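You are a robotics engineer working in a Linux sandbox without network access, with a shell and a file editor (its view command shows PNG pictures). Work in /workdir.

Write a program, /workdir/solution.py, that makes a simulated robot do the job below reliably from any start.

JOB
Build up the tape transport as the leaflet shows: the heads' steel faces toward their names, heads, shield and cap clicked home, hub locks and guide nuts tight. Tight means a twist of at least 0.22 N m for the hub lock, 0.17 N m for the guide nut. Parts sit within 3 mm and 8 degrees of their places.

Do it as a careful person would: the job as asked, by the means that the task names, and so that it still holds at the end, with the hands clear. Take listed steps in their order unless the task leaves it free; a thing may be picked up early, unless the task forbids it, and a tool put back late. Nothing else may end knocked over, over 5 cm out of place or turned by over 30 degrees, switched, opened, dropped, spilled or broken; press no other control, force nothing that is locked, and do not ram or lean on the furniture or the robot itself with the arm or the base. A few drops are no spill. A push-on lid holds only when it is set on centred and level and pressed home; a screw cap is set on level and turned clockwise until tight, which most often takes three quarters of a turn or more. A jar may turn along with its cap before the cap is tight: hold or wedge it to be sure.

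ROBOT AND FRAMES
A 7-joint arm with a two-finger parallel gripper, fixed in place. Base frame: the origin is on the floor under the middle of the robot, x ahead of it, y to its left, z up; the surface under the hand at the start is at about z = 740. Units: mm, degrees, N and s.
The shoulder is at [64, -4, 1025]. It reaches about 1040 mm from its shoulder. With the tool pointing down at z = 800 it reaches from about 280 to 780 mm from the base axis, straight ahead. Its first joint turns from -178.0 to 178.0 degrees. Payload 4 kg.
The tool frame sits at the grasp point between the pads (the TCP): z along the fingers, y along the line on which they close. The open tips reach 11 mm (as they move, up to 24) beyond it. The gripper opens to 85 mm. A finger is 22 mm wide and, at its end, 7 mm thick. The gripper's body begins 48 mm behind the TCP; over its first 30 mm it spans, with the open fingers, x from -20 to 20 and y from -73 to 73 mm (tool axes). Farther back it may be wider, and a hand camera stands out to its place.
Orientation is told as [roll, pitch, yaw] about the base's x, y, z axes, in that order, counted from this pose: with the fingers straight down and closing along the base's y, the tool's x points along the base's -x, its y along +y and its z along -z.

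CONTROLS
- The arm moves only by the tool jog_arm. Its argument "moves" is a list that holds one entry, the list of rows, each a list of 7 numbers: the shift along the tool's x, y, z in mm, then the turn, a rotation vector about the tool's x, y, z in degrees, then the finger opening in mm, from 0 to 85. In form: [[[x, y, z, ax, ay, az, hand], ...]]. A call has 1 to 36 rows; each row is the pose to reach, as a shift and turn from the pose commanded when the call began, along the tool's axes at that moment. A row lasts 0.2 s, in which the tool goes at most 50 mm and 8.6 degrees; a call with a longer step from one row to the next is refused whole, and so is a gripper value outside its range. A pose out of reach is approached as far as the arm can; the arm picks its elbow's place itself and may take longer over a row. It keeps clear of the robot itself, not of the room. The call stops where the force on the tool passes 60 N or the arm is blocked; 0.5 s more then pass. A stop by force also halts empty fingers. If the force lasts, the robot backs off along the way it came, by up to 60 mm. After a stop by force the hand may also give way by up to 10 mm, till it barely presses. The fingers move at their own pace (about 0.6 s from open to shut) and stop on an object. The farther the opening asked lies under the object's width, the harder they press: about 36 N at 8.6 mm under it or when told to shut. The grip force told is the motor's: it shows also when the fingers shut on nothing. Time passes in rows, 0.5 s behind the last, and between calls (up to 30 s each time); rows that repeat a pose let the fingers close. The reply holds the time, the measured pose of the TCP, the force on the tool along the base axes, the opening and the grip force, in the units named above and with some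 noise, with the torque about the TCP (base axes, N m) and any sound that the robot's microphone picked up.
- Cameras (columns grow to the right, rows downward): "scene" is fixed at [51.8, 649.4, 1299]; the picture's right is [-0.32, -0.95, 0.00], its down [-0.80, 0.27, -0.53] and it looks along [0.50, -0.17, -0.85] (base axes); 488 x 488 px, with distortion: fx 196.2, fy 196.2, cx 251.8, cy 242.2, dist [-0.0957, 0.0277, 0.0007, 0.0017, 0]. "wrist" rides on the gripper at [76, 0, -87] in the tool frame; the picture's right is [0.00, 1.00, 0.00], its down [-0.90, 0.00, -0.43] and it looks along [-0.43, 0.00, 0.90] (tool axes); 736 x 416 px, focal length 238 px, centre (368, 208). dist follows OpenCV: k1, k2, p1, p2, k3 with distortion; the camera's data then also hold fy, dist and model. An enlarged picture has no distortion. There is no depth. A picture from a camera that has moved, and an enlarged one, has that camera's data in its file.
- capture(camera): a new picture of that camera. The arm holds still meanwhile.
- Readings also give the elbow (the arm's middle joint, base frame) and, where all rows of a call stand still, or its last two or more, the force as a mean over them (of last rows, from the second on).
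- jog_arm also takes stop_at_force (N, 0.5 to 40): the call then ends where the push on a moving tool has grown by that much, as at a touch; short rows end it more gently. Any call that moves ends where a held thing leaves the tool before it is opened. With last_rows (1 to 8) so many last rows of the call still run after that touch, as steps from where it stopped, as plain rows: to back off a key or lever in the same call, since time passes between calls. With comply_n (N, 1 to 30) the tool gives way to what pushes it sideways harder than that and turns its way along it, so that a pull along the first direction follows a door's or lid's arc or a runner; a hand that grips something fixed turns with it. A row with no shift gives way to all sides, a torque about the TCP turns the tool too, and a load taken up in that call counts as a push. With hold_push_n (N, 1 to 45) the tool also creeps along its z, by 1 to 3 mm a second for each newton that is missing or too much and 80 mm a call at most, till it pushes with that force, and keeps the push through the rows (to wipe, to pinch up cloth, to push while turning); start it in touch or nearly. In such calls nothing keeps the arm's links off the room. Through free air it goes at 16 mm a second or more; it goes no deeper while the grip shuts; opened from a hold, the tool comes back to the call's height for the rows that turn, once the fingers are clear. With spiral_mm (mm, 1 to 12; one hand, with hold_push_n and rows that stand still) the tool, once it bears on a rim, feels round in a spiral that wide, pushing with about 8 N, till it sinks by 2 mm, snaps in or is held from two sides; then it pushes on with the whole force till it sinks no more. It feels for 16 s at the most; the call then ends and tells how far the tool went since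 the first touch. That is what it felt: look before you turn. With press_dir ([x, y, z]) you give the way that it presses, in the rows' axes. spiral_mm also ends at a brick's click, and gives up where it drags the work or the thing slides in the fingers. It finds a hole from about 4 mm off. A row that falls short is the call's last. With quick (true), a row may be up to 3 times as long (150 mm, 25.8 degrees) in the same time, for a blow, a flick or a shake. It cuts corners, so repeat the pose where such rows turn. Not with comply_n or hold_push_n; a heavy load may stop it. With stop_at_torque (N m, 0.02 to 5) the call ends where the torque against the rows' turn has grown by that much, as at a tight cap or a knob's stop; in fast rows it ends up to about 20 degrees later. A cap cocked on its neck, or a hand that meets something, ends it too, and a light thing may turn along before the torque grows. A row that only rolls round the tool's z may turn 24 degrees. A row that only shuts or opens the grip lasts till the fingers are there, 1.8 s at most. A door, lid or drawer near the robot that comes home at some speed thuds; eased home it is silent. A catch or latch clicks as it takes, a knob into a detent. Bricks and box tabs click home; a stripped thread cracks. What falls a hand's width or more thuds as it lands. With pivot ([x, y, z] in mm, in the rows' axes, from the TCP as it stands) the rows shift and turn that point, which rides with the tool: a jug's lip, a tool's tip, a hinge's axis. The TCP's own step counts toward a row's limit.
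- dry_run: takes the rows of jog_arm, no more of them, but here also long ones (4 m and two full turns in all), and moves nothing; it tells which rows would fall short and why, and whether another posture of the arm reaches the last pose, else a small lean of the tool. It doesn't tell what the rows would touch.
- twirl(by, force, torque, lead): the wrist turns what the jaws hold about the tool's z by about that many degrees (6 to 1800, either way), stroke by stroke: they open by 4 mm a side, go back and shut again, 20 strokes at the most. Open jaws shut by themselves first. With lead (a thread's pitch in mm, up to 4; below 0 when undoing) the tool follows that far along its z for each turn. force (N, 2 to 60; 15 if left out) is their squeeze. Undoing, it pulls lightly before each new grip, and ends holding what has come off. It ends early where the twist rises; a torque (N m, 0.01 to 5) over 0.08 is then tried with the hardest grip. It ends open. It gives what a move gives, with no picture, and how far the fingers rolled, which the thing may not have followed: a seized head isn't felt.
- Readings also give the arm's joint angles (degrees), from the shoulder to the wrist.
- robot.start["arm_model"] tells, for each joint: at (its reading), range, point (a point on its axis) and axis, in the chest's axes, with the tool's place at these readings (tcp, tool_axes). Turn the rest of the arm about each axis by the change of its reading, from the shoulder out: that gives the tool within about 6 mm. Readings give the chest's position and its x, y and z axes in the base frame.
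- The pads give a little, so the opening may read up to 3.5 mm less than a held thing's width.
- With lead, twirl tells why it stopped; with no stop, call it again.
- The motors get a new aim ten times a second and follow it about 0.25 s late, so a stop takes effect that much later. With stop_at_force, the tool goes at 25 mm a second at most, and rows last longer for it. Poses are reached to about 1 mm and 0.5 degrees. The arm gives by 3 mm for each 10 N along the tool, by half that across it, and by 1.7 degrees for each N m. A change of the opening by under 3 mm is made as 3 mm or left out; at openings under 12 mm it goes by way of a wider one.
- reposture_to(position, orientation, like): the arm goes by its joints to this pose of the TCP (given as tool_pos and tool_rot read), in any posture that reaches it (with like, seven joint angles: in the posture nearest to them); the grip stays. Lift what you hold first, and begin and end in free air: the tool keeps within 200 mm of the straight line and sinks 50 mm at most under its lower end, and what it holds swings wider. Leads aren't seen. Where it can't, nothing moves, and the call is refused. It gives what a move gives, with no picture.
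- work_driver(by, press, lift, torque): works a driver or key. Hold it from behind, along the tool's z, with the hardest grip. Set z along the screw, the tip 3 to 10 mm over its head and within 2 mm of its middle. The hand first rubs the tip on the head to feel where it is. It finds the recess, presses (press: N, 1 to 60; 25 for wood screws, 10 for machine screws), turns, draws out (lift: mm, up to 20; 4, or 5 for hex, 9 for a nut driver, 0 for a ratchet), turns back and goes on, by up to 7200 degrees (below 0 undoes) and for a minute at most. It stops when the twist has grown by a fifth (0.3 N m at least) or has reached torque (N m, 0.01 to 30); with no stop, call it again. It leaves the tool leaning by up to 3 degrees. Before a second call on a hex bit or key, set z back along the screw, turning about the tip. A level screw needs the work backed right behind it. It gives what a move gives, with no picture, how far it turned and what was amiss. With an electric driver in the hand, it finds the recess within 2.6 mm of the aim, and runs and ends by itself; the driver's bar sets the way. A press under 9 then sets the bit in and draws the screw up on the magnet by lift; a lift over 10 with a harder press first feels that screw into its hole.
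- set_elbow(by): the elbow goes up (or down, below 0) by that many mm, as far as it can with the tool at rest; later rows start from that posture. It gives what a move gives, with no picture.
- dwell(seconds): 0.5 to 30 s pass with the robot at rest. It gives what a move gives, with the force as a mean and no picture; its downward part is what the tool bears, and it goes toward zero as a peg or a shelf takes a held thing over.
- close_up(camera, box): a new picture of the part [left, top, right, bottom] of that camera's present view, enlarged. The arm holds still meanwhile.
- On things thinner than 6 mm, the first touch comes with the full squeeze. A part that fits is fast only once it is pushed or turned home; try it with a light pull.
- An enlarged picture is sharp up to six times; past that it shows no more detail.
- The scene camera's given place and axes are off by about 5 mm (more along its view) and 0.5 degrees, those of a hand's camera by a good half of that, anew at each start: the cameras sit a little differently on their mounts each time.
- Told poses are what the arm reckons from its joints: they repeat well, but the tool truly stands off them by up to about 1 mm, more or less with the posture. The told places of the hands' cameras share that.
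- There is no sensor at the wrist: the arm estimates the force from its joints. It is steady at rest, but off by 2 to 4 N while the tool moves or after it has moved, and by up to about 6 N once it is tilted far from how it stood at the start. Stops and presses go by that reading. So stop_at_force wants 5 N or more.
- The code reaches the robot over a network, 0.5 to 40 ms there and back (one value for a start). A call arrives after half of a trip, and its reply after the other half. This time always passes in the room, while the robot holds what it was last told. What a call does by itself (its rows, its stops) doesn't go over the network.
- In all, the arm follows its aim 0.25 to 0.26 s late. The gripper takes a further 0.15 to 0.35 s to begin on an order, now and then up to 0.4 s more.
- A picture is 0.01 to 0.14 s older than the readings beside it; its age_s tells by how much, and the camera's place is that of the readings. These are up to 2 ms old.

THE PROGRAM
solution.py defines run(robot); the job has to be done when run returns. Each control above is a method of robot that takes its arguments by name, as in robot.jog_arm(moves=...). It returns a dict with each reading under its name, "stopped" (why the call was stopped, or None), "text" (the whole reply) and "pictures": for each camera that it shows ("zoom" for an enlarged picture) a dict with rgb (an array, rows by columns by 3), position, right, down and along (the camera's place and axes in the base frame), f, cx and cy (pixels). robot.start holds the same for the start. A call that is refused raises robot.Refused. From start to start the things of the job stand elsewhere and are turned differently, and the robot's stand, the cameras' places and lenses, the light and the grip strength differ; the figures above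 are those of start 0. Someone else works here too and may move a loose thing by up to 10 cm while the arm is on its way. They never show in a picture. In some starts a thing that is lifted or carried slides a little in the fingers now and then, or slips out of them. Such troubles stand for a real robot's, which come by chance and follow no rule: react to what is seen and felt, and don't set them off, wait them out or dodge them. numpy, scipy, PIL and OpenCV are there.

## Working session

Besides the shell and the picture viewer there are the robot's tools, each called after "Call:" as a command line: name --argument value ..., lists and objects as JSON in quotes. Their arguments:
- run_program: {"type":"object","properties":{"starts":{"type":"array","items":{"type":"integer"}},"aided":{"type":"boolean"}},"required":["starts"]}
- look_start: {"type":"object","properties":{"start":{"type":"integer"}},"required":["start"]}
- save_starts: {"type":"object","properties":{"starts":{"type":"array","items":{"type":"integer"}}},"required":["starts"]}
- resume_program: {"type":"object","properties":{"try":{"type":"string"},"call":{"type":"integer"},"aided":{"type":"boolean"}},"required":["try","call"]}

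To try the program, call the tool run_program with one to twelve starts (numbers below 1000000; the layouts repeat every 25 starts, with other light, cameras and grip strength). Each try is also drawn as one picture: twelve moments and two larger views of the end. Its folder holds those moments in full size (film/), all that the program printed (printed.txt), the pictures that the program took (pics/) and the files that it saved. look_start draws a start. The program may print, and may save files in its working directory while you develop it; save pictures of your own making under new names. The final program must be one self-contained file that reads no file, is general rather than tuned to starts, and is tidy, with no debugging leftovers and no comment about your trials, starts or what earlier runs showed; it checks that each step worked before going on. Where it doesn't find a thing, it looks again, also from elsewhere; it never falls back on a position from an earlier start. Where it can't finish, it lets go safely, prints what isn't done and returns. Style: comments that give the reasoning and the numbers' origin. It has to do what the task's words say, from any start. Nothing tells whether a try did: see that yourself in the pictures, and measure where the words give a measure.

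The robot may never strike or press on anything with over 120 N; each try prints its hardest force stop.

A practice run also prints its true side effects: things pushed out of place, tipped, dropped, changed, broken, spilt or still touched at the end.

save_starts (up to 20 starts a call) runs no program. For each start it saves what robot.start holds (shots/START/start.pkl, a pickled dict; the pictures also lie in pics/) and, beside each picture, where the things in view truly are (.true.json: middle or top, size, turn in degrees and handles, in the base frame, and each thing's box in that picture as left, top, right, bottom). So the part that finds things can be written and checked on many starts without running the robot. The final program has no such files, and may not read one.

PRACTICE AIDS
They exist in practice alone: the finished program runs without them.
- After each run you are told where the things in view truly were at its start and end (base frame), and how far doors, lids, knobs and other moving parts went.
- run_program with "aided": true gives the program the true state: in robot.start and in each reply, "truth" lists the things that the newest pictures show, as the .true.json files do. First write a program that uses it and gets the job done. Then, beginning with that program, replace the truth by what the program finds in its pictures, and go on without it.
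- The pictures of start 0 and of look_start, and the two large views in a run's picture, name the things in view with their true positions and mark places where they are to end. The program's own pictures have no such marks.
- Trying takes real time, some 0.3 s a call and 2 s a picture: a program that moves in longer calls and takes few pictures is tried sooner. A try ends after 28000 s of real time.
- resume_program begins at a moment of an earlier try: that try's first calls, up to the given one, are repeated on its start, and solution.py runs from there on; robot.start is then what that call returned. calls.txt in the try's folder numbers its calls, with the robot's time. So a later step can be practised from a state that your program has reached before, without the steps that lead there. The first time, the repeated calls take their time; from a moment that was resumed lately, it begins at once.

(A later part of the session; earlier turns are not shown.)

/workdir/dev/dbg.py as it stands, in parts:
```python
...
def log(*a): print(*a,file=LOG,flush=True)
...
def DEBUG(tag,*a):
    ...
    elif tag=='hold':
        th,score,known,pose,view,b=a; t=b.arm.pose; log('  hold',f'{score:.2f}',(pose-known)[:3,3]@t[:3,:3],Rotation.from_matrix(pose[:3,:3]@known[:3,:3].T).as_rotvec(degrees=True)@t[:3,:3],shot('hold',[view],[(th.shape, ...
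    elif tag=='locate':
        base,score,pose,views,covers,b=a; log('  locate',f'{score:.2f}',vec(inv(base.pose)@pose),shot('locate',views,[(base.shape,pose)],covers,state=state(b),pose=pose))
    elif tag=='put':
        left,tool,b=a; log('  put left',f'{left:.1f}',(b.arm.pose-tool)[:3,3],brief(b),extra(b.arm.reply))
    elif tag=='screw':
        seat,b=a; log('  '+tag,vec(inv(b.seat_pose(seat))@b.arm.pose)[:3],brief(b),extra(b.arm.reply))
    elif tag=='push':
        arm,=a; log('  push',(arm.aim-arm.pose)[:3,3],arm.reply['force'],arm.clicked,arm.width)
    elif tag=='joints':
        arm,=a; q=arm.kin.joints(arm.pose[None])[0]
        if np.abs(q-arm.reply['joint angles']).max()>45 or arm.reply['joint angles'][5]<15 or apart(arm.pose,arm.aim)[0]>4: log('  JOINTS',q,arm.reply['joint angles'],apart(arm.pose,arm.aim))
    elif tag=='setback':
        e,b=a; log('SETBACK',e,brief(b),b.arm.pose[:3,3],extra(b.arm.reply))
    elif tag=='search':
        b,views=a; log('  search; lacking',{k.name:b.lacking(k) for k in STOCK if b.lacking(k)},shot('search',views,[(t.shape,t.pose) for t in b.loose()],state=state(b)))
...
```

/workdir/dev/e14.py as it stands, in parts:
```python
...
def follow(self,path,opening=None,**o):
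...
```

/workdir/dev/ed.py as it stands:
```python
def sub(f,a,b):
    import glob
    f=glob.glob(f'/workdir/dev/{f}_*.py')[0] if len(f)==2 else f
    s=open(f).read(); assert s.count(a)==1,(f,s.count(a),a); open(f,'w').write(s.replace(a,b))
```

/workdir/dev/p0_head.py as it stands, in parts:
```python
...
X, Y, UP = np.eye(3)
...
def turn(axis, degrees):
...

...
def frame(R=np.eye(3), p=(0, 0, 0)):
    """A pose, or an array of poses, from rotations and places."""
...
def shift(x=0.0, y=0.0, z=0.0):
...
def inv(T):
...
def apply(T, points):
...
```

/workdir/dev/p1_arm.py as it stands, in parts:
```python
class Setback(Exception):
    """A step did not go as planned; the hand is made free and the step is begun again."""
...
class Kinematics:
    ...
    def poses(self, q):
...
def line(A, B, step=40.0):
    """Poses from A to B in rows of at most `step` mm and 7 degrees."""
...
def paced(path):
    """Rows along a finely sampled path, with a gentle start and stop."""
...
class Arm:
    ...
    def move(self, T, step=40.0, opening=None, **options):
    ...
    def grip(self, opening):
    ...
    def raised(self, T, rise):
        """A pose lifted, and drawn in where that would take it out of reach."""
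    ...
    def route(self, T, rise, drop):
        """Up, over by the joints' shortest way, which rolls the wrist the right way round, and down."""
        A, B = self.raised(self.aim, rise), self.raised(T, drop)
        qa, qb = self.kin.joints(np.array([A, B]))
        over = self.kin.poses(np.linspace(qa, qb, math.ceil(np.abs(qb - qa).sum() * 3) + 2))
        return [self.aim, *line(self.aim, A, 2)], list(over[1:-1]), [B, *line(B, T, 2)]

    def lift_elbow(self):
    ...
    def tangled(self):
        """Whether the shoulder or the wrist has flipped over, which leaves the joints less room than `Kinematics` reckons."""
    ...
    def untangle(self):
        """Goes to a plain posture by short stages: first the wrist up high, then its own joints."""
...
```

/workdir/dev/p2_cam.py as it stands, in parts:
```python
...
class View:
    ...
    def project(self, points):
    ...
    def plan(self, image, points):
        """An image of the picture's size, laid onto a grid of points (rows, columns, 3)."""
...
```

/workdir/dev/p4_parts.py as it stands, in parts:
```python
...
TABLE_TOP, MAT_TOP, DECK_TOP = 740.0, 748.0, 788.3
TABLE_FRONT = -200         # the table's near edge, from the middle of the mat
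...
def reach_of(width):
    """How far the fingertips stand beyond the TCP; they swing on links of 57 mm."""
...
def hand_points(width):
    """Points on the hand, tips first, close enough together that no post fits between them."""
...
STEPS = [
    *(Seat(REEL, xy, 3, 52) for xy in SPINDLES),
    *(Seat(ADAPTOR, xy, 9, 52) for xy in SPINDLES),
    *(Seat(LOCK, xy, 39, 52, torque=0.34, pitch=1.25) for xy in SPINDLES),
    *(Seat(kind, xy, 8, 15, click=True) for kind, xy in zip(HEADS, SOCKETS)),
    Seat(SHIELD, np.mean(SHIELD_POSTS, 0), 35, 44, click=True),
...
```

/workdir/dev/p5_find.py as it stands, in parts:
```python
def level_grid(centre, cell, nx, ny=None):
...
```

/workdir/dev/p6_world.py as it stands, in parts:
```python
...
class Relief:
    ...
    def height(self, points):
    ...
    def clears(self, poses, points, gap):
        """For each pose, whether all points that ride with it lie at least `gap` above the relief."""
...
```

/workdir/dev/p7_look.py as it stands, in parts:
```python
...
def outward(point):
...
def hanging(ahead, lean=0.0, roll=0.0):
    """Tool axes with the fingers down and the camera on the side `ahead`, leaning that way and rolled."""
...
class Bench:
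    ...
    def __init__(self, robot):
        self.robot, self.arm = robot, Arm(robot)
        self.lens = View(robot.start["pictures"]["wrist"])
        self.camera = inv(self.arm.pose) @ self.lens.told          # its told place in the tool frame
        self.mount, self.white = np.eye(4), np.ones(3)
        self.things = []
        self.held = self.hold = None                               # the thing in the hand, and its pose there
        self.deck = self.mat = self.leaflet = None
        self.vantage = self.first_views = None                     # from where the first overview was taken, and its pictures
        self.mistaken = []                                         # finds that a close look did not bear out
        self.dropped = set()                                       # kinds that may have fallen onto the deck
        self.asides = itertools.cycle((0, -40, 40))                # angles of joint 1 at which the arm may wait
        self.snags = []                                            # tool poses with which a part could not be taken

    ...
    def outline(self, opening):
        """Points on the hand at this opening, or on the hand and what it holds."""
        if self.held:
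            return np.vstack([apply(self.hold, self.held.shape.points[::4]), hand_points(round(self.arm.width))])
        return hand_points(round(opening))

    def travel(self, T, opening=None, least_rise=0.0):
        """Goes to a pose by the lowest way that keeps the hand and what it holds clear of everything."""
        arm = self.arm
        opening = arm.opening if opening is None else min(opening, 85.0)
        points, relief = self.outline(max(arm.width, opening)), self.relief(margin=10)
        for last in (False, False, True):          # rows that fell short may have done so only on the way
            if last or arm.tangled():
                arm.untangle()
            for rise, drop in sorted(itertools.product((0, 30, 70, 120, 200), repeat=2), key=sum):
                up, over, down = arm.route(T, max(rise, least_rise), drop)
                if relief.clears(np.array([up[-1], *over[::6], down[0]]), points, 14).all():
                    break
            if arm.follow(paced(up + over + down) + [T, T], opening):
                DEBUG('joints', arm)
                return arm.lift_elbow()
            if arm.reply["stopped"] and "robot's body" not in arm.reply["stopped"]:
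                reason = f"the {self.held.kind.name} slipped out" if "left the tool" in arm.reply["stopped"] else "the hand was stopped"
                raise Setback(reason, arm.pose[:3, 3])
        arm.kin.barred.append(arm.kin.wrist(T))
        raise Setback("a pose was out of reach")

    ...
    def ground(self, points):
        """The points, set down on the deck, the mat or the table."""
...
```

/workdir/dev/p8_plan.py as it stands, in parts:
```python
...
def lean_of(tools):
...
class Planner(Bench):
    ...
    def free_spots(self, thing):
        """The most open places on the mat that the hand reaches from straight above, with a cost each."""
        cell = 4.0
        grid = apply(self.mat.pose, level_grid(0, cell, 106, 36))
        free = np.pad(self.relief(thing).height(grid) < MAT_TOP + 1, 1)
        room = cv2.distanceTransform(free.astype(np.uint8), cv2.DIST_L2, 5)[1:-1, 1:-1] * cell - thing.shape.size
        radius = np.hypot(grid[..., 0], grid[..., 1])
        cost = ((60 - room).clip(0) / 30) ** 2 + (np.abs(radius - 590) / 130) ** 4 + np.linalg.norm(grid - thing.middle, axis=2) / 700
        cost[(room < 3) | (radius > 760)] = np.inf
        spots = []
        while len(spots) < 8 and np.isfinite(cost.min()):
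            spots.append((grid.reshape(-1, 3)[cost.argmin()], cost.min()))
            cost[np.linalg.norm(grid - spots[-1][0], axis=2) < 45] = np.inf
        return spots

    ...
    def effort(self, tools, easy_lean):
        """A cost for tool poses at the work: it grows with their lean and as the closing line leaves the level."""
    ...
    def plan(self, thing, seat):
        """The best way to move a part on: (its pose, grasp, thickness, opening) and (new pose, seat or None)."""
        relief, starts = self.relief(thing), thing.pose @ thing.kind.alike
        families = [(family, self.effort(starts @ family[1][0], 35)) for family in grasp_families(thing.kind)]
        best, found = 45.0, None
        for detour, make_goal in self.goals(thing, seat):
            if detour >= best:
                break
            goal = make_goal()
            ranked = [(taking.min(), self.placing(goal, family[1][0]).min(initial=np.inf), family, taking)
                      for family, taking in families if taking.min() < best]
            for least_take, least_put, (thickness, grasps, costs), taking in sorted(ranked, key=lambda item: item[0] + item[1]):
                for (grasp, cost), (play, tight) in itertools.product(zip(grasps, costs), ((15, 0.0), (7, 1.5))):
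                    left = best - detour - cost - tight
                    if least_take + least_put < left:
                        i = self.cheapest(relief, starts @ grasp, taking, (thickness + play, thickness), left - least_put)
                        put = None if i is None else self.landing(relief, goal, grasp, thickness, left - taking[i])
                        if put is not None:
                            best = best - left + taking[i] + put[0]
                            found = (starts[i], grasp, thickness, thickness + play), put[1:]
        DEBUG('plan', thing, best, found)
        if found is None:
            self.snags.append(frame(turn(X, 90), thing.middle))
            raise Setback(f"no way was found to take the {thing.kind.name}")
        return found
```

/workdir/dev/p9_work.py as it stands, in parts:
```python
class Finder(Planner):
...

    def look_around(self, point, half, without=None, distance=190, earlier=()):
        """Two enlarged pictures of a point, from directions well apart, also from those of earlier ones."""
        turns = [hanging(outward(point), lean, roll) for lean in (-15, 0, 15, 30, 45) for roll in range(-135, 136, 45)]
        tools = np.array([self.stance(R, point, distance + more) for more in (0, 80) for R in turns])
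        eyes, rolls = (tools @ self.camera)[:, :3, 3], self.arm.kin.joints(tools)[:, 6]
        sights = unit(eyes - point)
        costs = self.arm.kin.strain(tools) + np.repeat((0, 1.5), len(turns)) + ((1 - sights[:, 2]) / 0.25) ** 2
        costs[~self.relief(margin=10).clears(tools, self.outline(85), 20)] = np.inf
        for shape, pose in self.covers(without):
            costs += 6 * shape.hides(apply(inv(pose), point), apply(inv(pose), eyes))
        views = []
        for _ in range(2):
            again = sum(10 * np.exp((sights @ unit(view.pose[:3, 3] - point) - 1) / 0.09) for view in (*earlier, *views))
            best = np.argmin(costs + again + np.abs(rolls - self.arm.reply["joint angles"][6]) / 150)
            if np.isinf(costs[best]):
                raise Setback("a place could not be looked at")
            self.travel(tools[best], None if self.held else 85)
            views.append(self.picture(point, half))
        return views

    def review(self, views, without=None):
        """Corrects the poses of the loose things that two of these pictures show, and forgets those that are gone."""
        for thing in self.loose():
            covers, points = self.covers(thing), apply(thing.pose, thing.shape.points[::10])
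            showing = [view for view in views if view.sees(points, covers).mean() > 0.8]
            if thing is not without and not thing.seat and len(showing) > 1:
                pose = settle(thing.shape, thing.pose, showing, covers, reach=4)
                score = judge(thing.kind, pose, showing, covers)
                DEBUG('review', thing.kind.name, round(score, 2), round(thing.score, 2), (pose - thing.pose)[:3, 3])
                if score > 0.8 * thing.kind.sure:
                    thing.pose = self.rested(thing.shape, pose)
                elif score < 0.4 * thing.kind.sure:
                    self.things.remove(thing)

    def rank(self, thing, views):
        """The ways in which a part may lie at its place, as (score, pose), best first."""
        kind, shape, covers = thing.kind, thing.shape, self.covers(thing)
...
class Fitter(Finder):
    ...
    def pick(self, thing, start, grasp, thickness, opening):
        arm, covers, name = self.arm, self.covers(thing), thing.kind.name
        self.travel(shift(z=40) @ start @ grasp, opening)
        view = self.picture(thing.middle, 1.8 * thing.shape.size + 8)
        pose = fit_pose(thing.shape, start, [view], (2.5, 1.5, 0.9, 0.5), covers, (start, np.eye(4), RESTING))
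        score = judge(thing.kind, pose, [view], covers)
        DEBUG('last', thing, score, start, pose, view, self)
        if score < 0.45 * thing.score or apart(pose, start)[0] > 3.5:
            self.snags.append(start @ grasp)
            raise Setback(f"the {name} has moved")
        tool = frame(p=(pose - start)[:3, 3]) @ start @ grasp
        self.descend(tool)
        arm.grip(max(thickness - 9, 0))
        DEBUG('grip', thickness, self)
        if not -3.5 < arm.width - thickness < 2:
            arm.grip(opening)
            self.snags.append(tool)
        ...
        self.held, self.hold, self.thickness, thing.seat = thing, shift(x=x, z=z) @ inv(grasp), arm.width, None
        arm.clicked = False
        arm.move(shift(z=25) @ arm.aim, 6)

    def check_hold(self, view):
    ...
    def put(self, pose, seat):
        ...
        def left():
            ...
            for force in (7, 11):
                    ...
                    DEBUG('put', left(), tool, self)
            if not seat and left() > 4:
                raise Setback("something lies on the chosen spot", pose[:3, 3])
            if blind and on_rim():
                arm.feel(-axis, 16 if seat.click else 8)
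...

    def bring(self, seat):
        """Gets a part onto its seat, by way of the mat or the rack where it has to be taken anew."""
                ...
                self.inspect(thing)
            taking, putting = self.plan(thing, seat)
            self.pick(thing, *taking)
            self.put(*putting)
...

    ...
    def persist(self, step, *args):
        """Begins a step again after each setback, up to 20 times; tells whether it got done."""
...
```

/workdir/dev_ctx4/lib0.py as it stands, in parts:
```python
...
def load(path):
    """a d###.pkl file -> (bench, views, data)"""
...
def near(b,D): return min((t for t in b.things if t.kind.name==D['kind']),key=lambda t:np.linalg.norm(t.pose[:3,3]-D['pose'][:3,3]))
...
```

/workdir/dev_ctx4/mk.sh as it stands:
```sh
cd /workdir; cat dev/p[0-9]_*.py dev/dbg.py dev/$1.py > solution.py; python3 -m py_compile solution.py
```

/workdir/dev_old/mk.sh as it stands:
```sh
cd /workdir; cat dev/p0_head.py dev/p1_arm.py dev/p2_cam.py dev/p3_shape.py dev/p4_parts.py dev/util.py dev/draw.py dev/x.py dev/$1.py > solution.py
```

```bash
cd /workdir && python3 - <<'E'
exec(open('dev/ed.py').read())
sub('p8','''        """The best way to move a part on: (its pose, grasp, thickness, opening) and (new pose, seat or None)."""''',
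'''        """The best way to move a part on: (its pose, grasp, thickness, opening) and (new pose, seat); None if boxed in."""''')
sub('p8','''        if found is None:
            self.snags.append(frame(turn(X, 90), thing.middle))
            raise Setback(f"no way was found to take the {thing.kind.name}")
        return found
''','''        return found

    def plan_nudge(self, thing, run):
        """Where the shut fingertips start and end to move a part `run` mm toward open, level ground.

        They push from behind it where there is room, and else drag it by its top.
        """
        relief, points = self.relief(thing, margin=1), apply(thing.pose, thing.shape.points)
        low, top = points[:, 2].min(), points[:, 2].max()
        turns = np.array([hanging(outward(thing.middle), lean, roll) for lean in (0, 25) for roll in range(0, 360, 30)])
        options = []
        for way in map(heading, range(0, 360, 15)):
            goal = thing.middle + run * way
            rough = np.abs(relief.height(level_grid(goal, 3, 15)) - low).clip(0, 30).mean() / 2
            blocked = np.mean([relief.height(points + share * run * way) > points[:, 2] + 3 for share in (0.2, 0.5, 1)])
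            brink = max(TABLE_FRONT + 70 - apply(inv(self.mat.pose), goal)[1], 0) / 5
            for back, dragging in ((14 - ((points - thing.middle) @ way).min(), 0), (0, 4)):
                tips = np.r_[(thing.middle - back * way)[:2], max(top - 8, low + 3)]
                starts = frame(turns, tips - reach_of(0) * turns[:, :, 2])
                stroke = (run + min(back, 8)) * way
                costs = rough + 40 * blocked + brink + dragging + self.effort(starts, 25)
                for share in (0, 0.3, 0.6, 1):
                    costs[~relief.clears(frame(p=share * stroke) @ starts, hand_points(0), 1.2)] = np.inf
                options.append((costs.min(), starts[costs.argmin()], stroke))
        cost, start, stroke = min(options, key=lambda option: option[0])
        DEBUG('nudge', thing, cost, start, stroke, self)
        if np.isinf(cost):
            raise Setback(f"the {thing.kind.name} is out of the fingers' reach", weight=4)
        return start, stroke
''')
sub('p9','''    def bring(self, seat):''','''    def nudge(self, thing):
        """Moves a part that the fingers can't get round, and leaves it to be looked for again."""
        arm, (start, stroke) = self.arm, self.plan_nudge(thing, 35)
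        self.travel(shift(z=40) @ start, 0)
        self.snags.append(start)
        arm.move(shift(z=2) @ start, 2.5, stop_at_force=7)
        arm.move(shift(z=-2) @ arm.aim)          # on the part's top, 2 mm of the arm's give press with 7 N
        arm.move(frame(p=stroke) @ arm.aim, 4, stop_at_force=15)
        DEBUG('nudged', (arm.pose - start)[:3, 3], arm.reply["force"], arm.reply["stopped"])
        self.lose(thing)
        raise Setback(f"the {thing.kind.name} had to be pushed free", thing.middle + stroke)

    def bring(self, seat):''')
sub('p9','''            taking, putting = self.plan(thing, seat)
''','''            taking, putting = self.plan(thing, seat) or self.nudge(thing)
''')
sub('p9','''            self.things.remove(thing)
            self.dropped.add(thing.kind)
            self.held = None
''','''            self.lose(thing)
''')
sub('p9','''    def look_around(self, point,''','''    def lose(self, thing):
        self.things.remove(thing)
        self.dropped.add(thing.kind)
        self.held = None

    def look_around(self, point,''')
sub('p9','''            if not seat and left() > 4:
                raise Setback("something lies on the chosen spot", pose[:3, 3])
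''','''            if not seat and left() > 4 and self.taken is None:       # stopped at a second spot too, it just hangs low
                self.taken = pose[:3, 3]
                raise Setback("something lies on the chosen spot", self.taken)
''')
sub('p9','''        arm.clicked = False
        arm.move(shift(z=25) @ arm.aim, 6)
''','''        arm.clicked, self.taken = False, None
        arm.move(shift(z=25) @ arm.aim, 6)
''')
sub('p7','''        self.snags = [] ''','''        self.taken = None                                          # a spot on the mat that proved not to be free
        self.snags = [] ''')
sub('p8','''        cost[(room < 3) | (radius > 760)] = np.inf
''','''        cost[(room < 3) | (radius > 760)] = np.inf
        if self.taken is not None:
            cost[np.linalg.norm(grid - self.taken, axis=2) < 60] = np.inf
''')
sub('p9','''        if self.held:
            self.persist(self.recover, None)
        self.arm.move(self.arm.raised(self.arm.aim, max(1020 - self.arm.aim[2, 3], 1)))
''','''        arm = self.arm
        if self.held and not self.persist(self.recover, None):
            arm.move(shift(z=MAT_TOP - arm.aim[2, 3]) @ arm.aim, 3, stop_at_force=8)       # on whatever is below
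            arm.grip(self.thickness + 8)
        arm.move(arm.raised(arm.aim, max(1020 - arm.aim[2, 3], 1)))
''')
sub('p7','''        for last in (False, False, True):          # rows that fell short may have done so only on the way
            if last or arm.tangled():
                arm.untangle()
            for rise, drop in sorted(itertools.product((0, 30, 70, 120, 200), repeat=2), key=sum):
                up, over, down = arm.route(T, max(rise, least_rise), drop)
                if relief.clears(np.array([up[-1], *over[::6], down[0]]), points, 14).all():
                    break
            if arm.follow(paced(up + over + down) + [T, T], opening):
''','''        for attempt in range(3):                   # rows that fell short may have done so only on the way
            if attempt == 2 or arm.tangled():
                arm.untangle()
            for rise, drop in sorted(itertools.product((0, 30, 70, 120, 200), repeat=2), key=sum):
                up, over, down = arm.route(T, max(rise, least_rise), drop)
                over = self.inboard(over) if self.held and attempt == 0 else over
                if relief.clears(over[np.r_[:len(over):6, -1]], points, 14).all():
                    break
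            if arm.follow(paced([*up, *over, *down]) + [T, T], opening):
''')
sub('p7','''    def travel(self, T,''','''    def inboard(self, poses):
        """A way for a carried part that swings no nearer to the table's front edge than it has to."""
        y = apply(inv(self.mat.pose), poses[:, :3, 3])[:, 1]
        return frame(p=np.outer((min(y[0], y[-1], TABLE_FRONT + 100) - y).clip(0), self.mat.pose[:3, 1])) @ poses

    def travel(self, T,''')
sub('p1','''        return [self.aim, *line(self.aim, A, 2)], list(over[1:-1]), [B, *line(B, T, 2)]
''','''        return [self.aim, *line(self.aim, A, 2)], np.array([A, *over[1:-1], B]), line(B, T, 2)
''')
s=open('dev/dbg.py').read()
s=s.replace("    elif tag=='push':","""    elif tag=='nudge':
        th,cost,start,stroke,b=a; log('  nudge',th.kind.name,f'c={cost:.1f}','tips',apply(start,reach_of(0)*UP)-th.middle,'stroke',stroke)
    elif tag=='push':""")
open('dev/dbg.py','w').write(s)
E
cat > /tmp/t5.py <<'E'
exec(open('/workdir/dev/lib0.py').read())
def DEBUG(tag,*a):
    if tag=='nudge': print('  cost',round(a[1],1),'tips',apply(a[2],reach_of(0)*UP)-a[0].middle,'stroke',a[3],'lean',lean_of(a[2]))
ims=[]
for f,k in (('051_start26/d053',7),('051_start28/d100',9),('051_start41/d078',6),('051_start33/d156',19)):
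    b,V,D=load(f'/workdir/runs/{f}_inspect.pkl'); t=near(b,D); t.pose=D['pose']
    t0=time.time(); print(f,t.kind.name,b.plan(t,STEPS[k]),round(time.time()-t0)); t0=time.time()
    start,stroke=b.plan_nudge(t,35); print('  ',round(time.time()-t0,1))
    for v in V[-2:]:
        im=v.rgb[:,:,::-1].copy()
        for T,c in ((start,(0,255,255)),(frame(p=stroke)@start,(255,255,0))):
            q=v.project(apply(T,[(x,y,reach_of(0)) for x,y in ((-11,-7.5),(11,-7.5),(11,7.5),(-11,7.5))])); cv2.polylines(im,[q.astype(np.int32)],True,c,2)
        ims.append(cv2.resize(im,(368,208),interpolation=cv2.INTER_AREA))
cv2.imwrite('/tmp/a.png',np.vstack([np.hstack(ims[:4]),np.hstack(ims[4:])]))
E
python3 /tmp/t5.py
```

```text
051_start26/d053 record head None 7
  cost 4.9 tips [27.72  0.    1.7 ] stroke [-43.   0.   0.] lean 0.0
   0.2
051_start28/d100 shield None 1
  cost 4.8 tips [-67.32 -67.32  14.83] stroke [30.41 30.41  0.  ] lean 0.0
   0.4
051_start41/d078 erase head None 6
  cost 2.7 tips [-27.96 -16.14   9.62] stroke [37.24 21.5   0.  ] lean 0.0
   0.4
051_start33/d156 cap None 3
  cost inf tips [-26.43   0.     3.88] stroke [43.  0.  0.] lean 0.0Traceback (most recent call last):
  File "/tmp/t5.py", line 8, in <module>
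    start,stroke=b.plan_nudge(t,35); print('  ',round(time.time()-t0,1))
                 ~~~~~~~~~~~~^^^^^^
  File "/workdir/dev/p8_plan.py", line 172, in plan_nudge
    raise Setback(f"the {thing.kind.name} is out of the fingers' reach", weight=4)
Setback: the cap is out of the fingers' reach
```

View /tmp/a.png

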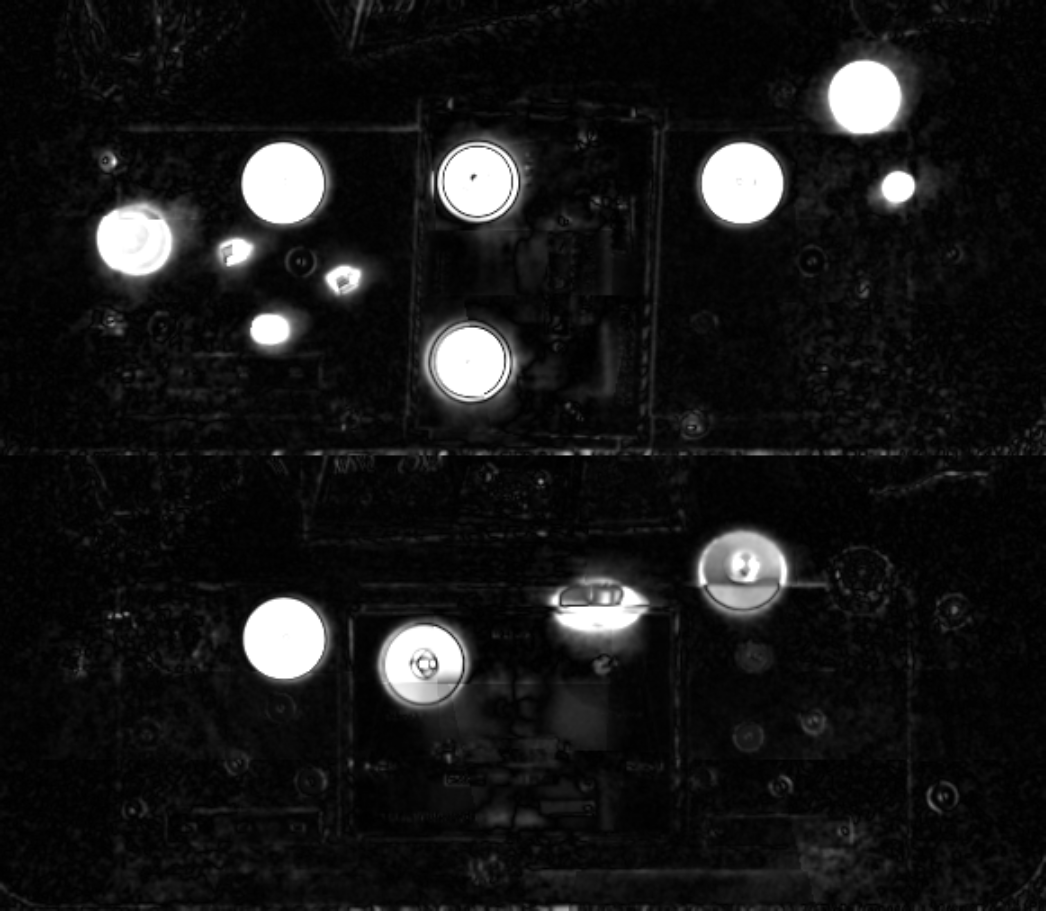

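```bash
cd /workdir; ls; ls dev; wc dev/p*.py; cat dev/mk.sh
```

```text
__pycache__
dev
dev_ctx4
dev_old
pics
runs
shots
solution.py
start0
view
bak
base.py
bundle.py
dbg.py
deck0.py
deckfit.pkl
decks.pkl
draw.py
e1.py
e10.py
e11.py
e12.py
e13.py
e14.py
e2.py
e3.py
e4.py
e5.py
e6.py
e7.py
e8.py
e9.py
ed.py
k.py
l.sh
last_solution.py
lib0.py
m.py
mat0.py
mats.pkl
mk.sh
mont.py
mount3.pkl
p0_head.py
p1_arm.py
p2_cam.py
p3_shape.py
p4_parts.py
p5_find.py
p6_world.py
p7_look.py
p8_plan.py
p9_work.py
q.sh
rect.py
resume.txt
s.py
t.py
t2.py
thead.py
things0.pkl
things12.pkl
things13.pkl
things16.pkl
things19.pkl
things2.pkl
things5.pkl
things7.pkl
things9.pkl
tr.py
tstock.py
util.py
v.py
x.py
    75    248   1970 dev/p0_head.py
   177   1140   8944 dev/p1_arm.py
    99    648   5194 dev/p2_cam.py
   259   1961  13974 dev/p3_shape.py
   194   1703  11114 dev/p4_parts.py
   230   1625  12546 dev/p5_find.py
    56    313   2755 dev/p6_world.py
   222   1722  14301 dev/p7_look.py
   175   1253  10157 dev/p8_plan.py
   409   2678  22955 dev/p9_work.py
  1896  13291 103910 total
cd /workdir; cat dev/p[0-9]_*.py dev/dbg.py dev/$1.py > solution.py; python3 -m py_compile solution.py
```

```bash
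cd /workdir; cat dev/p8_plan.py
```

```text
# Costs in planning. A lean of 35 degrees in taking, or of 25 in putting down, counts 1.
REGRASP = 3.0         # putting a part down and taking it anew
RIGHTING = 5.0        # the least that it takes to turn a lying part upright: a lean of 45 degrees at both ends


def lean_of(tools):
    return np.degrees(np.arccos(np.clip(-tools[..., 2, 2], -1, 1)))


class Goal:
    """Poses in which a part may be put down, with a cost each; `seats` is None for the bare mat."""

    def __init__(self, poses, costs=0.0, seats=None):
        self.poses, self.costs = np.array(poses).reshape(-1, 4, 4), costs
        self.seats = seats or [None] * len(self.poses)


class Planner(Bench):
    """Chooses how to take a part so that it can also be put where it has to go."""

    def base_of(self, seat):
        return next(thing for thing in self.things if thing.kind is seat.base)

    def seat_pose(self, seat):
        return self.base_of(seat).pose @ seat.pose

    def seat_goal(self, seats):
        """A part that may slide the last bit can be let go a little early where the fingers lack room."""
        options = [(self.seat_pose(seat) @ shift(z=early) @ alike, 0.25 * early, seat) for seat in seats
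                   for alike in seat.kind.alike if alike[2, 2] > 0
                   for early in ((0,) if seat.torque or seat.depth < 12 else (0, 3, 7))]
        poses, costs, seats = zip(*options) if options else ((), (), ())
        return Goal(poses, np.array(costs), seats)

    def free_spots(self, thing):
        """The most open places on the mat that the hand reaches from straight above, with a cost each."""
        cell = 4.0
        grid = apply(self.mat.pose, level_grid(0, cell, 106, 36))
        free = np.pad(self.relief(thing).height(grid) < MAT_TOP + 1, 1)
        room = cv2.distanceTransform(free.astype(np.uint8), cv2.DIST_L2, 5)[1:-1, 1:-1] * cell - thing.shape.size
        radius = np.hypot(grid[..., 0], grid[..., 1])
        cost = ((60 - room).clip(0) / 30) ** 2 + (np.abs(radius - 590) / 130) ** 4 + np.linalg.norm(grid - thing.middle, axis=2) / 700
        cost[(room < 3) | (radius > 760)] = np.inf
        if self.taken is not None:
            cost[np.linalg.norm(grid - self.taken, axis=2) < 60] = np.inf
        spots = []
        while len(spots) < 8 and np.isfinite(cost.min()):
            spots.append((grid.reshape(-1, 3)[cost.argmin()], cost.min()))
            cost[np.linalg.norm(grid - spots[-1][0], axis=2) < 45] = np.inf
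        return spots

    def mat_goal(self, thing, turns):
        poses, costs = [], []
        for (spot, cost), R in itertools.product(self.free_spots(thing), turns):
            poses.append(frame(R, spot - R @ thing.shape.middle * (1, 1, 0) - (thing.shape.points @ R[2]).min() * UP))
            costs.append(cost)
        return Goal(poses, np.array(costs))

    def upright_goal(self, thing):
        """A head stands only in a free slot of the rack, any other part on the mat."""
        if thing.kind not in HEADS:
            return self.mat_goal(thing, spins(UP, np.arange(0, 360, 15)))
        slots = [Seat(thing.kind, xy, 10, 17, base=RACK, yaw=yaw) for xy in SLOTS for yaw in (0, 180) if not self.lacking(RACK)]
        relief, footprint = self.relief(thing), thing.shape.points * (1.3, 1.3, 0)
        return self.seat_goal([slot for slot in slots if relief.clears(self.seat_pose(slot)[None], footprint, -2)[0]])

    def lying_goal(self, thing, seat):
        """On its side on the mat; each pose also bears the cost of righting the part from there."""
        sides = [turn(X, 90) @ turn(UP, spin) for spin in range(0, 360, 90)]
        goal = self.mat_goal(thing, spun(sides, 20))
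        relief, onward = self.relief(thing), np.full(len(goal.poses), 30.0)
        after = [(0.0, self.seat_goal([seat])), (REGRASP, self.upright_goal(thing))]
        for (thickness, grasps, costs), (detour, then) in itertools.product(grasp_families(thing.kind), after):
            if np.isfinite(self.placing(then, grasps[0])).any():
                taking = self.effort(goal.poses @ grasps[0], 35)
                for grasp, cost in zip(grasps[::2], costs[::2]):
                    put = self.landing(relief, then, grasp, thickness, 20) if (taking + detour + cost < onward).any() else None
                    if put is not None:
                        total = taking + detour + cost + put[0]
                        better = np.flatnonzero(total < onward)
                        better = better[relief.clears(goal.poses[better] @ grasp, hand_points(round(thickness + 15)), 2)]
                        onward[better] = total[better]
        goal.costs = goal.costs + np.where(onward < 30, onward - RIGHTING, np.inf)
        return goal

    def goals(self, thing, seat):
        """The seat, and places where the part can be taken anew, each with the least cost of that detour."""
        yield 0.0, lambda: self.seat_goal([seat])
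        yield REGRASP, lambda: self.upright_goal(thing)
        if thing.shape.size < 30:
            yield REGRASP + RIGHTING, lambda: self.lying_goal(thing, seat)

    def effort(self, tools, easy_lean):
        """A cost for tool poses at the work: it grows with their lean and as the closing line leaves the level."""
        lean, skew = lean_of(tools), np.degrees(np.arcsin(np.abs(tools[:, 2, 1]).clip(0, 1)))
        cost = np.where((lean > 68) | (skew > 42), np.inf, (lean / easy_lean) ** 2 + (skew / 15) ** 2)
        for T in self.snags:
            cost += 6 * (np.linalg.norm(tools[:, :3, 3] - T[:3, 3], axis=1) < 25) * (np.abs(tools[:, :3, 1] @ T[:3, 1]) > 0.9)
        able = np.isfinite(cost)
        if able.any():
            cost[able] += self.arm.kin.strain(tools[able])
        return cost

    def cheapest(self, relief, tools, costs, widths, limit=np.inf):
        """The number of the cheapest pose that leaves the hand room at these openings, or None."""
        order = np.argsort(costs)[:np.sum(costs < limit)]
        for batch in np.split(order, [3, 12, 40]):
            for width in widths:
                batch = batch[relief.clears(tools[batch], hand_points(round(width)), 1.2)]
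            if len(batch):
                return batch[0]
        return None

    def placing(self, goal, grasp):
        """The costs of a goal's poses for a part held with this grasp."""
        return goal.costs + self.effort(goal.poses @ grasp, 25)

    def landing(self, relief, goal, grasp, thickness, limit):
        """The best of a goal's poses for a part held with this grasp, as (cost, pose, seat), or None."""
        costs = self.placing(goal, grasp)
        j = self.cheapest(relief, goal.poses @ grasp, costs, (thickness + 7, thickness), limit)
        return None if j is None else (costs[j], goal.poses[j], goal.seats[j])

    def plan(self, thing, seat):
        """The best way to move a part on: (its pose, grasp, thickness, opening) and (new pose, seat); None if boxed in."""
        relief, starts = self.relief(thing), thing.pose @ thing.kind.alike
        families = [(family, self.effort(starts @ family[1][0], 35)) for family in grasp_families(thing.kind)]
        best, found = 45.0, None
        for detour, make_goal in self.goals(thing, seat):
            if detour >= best:
                break
            goal = make_goal()
            ranked = [(taking.min(), self.placing(goal, family[1][0]).min(initial=np.inf), family, taking)
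                      for family, taking in families if taking.min() < best]
            for least_take, least_put, (thickness, grasps, costs), taking in sorted(ranked, key=lambda item: item[0] + item[1]):
                for (grasp, cost), (play, tight) in itertools.product(zip(grasps, costs), ((15, 0.0), (7, 1.5))):
                    left = best - detour - cost - tight
                    if least_take + least_put < left:
                        i = self.cheapest(relief, starts @ grasp, taking, (thickness + play, thickness), left - least_put)
                        put = None if i is None else self.landing(relief, goal, grasp, thickness, left - taking[i])
                        if put is not None:
                            best = best - left + taking[i] + put[0]
                            found = (starts[i], grasp, thickness, thickness + play), put[1:]
        DEBUG('plan', thing, best, found)
        return found

    def plan_nudge(self, thing, run):
        """Where the shut fingertips start and end to move a part `run` mm toward open, level ground.

        They push from behind it where there is room, and else drag it by its top.
        """
        relief, points = self.relief(thing, margin=1), apply(thing.pose, thing.shape.points)
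        low, top = points[:, 2].min(), points[:, 2].max()
        turns = np.array([hanging(outward(thing.middle), lean, roll) for lean in (0, 25) for roll in range(0, 360, 30)])
        options = []
        for way in map(heading, range(0, 360, 15)):
            goal = thing.middle + run * way
            rough = np.abs(relief.height(level_grid(goal, 3, 15)) - low).clip(0, 30).mean() / 2
            blocked = np.mean([relief.height(points + share * run * way) > points[:, 2] + 3 for share in (0.2, 0.5, 1)])
            brink = max(TABLE_FRONT + 70 - apply(inv(self.mat.pose), goal)[1], 0) / 5
            for back, dragging in ((14 - ((points - thing.middle) @ way).min(), 0), (0, 4)):
                tips = np.r_[(thing.middle - back * way)[:2], max(top - 8, low + 3)]
                starts = frame(turns, tips - reach_of(0) * turns[:, :, 2])
                stroke = (run + min(back, 8)) * way
                costs = rough + 40 * blocked + brink + dragging + self.effort(starts, 25)
                for share in (0, 0.3, 0.6, 1):
                    costs[~relief.clears(frame(p=share * stroke) @ starts, hand_points(0), 1.2)] = np.inf
                options.append((costs.min(), starts[costs.argmin()], stroke))
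        cost, start, stroke = min(options, key=lambda option: option[0])
        DEBUG('nudge', thing, cost, start, stroke, self)
        if np.isinf(cost):
            raise Setback(f"the {thing.kind.name} is out of the fingers' reach", weight=4)
        return start, stroke
```

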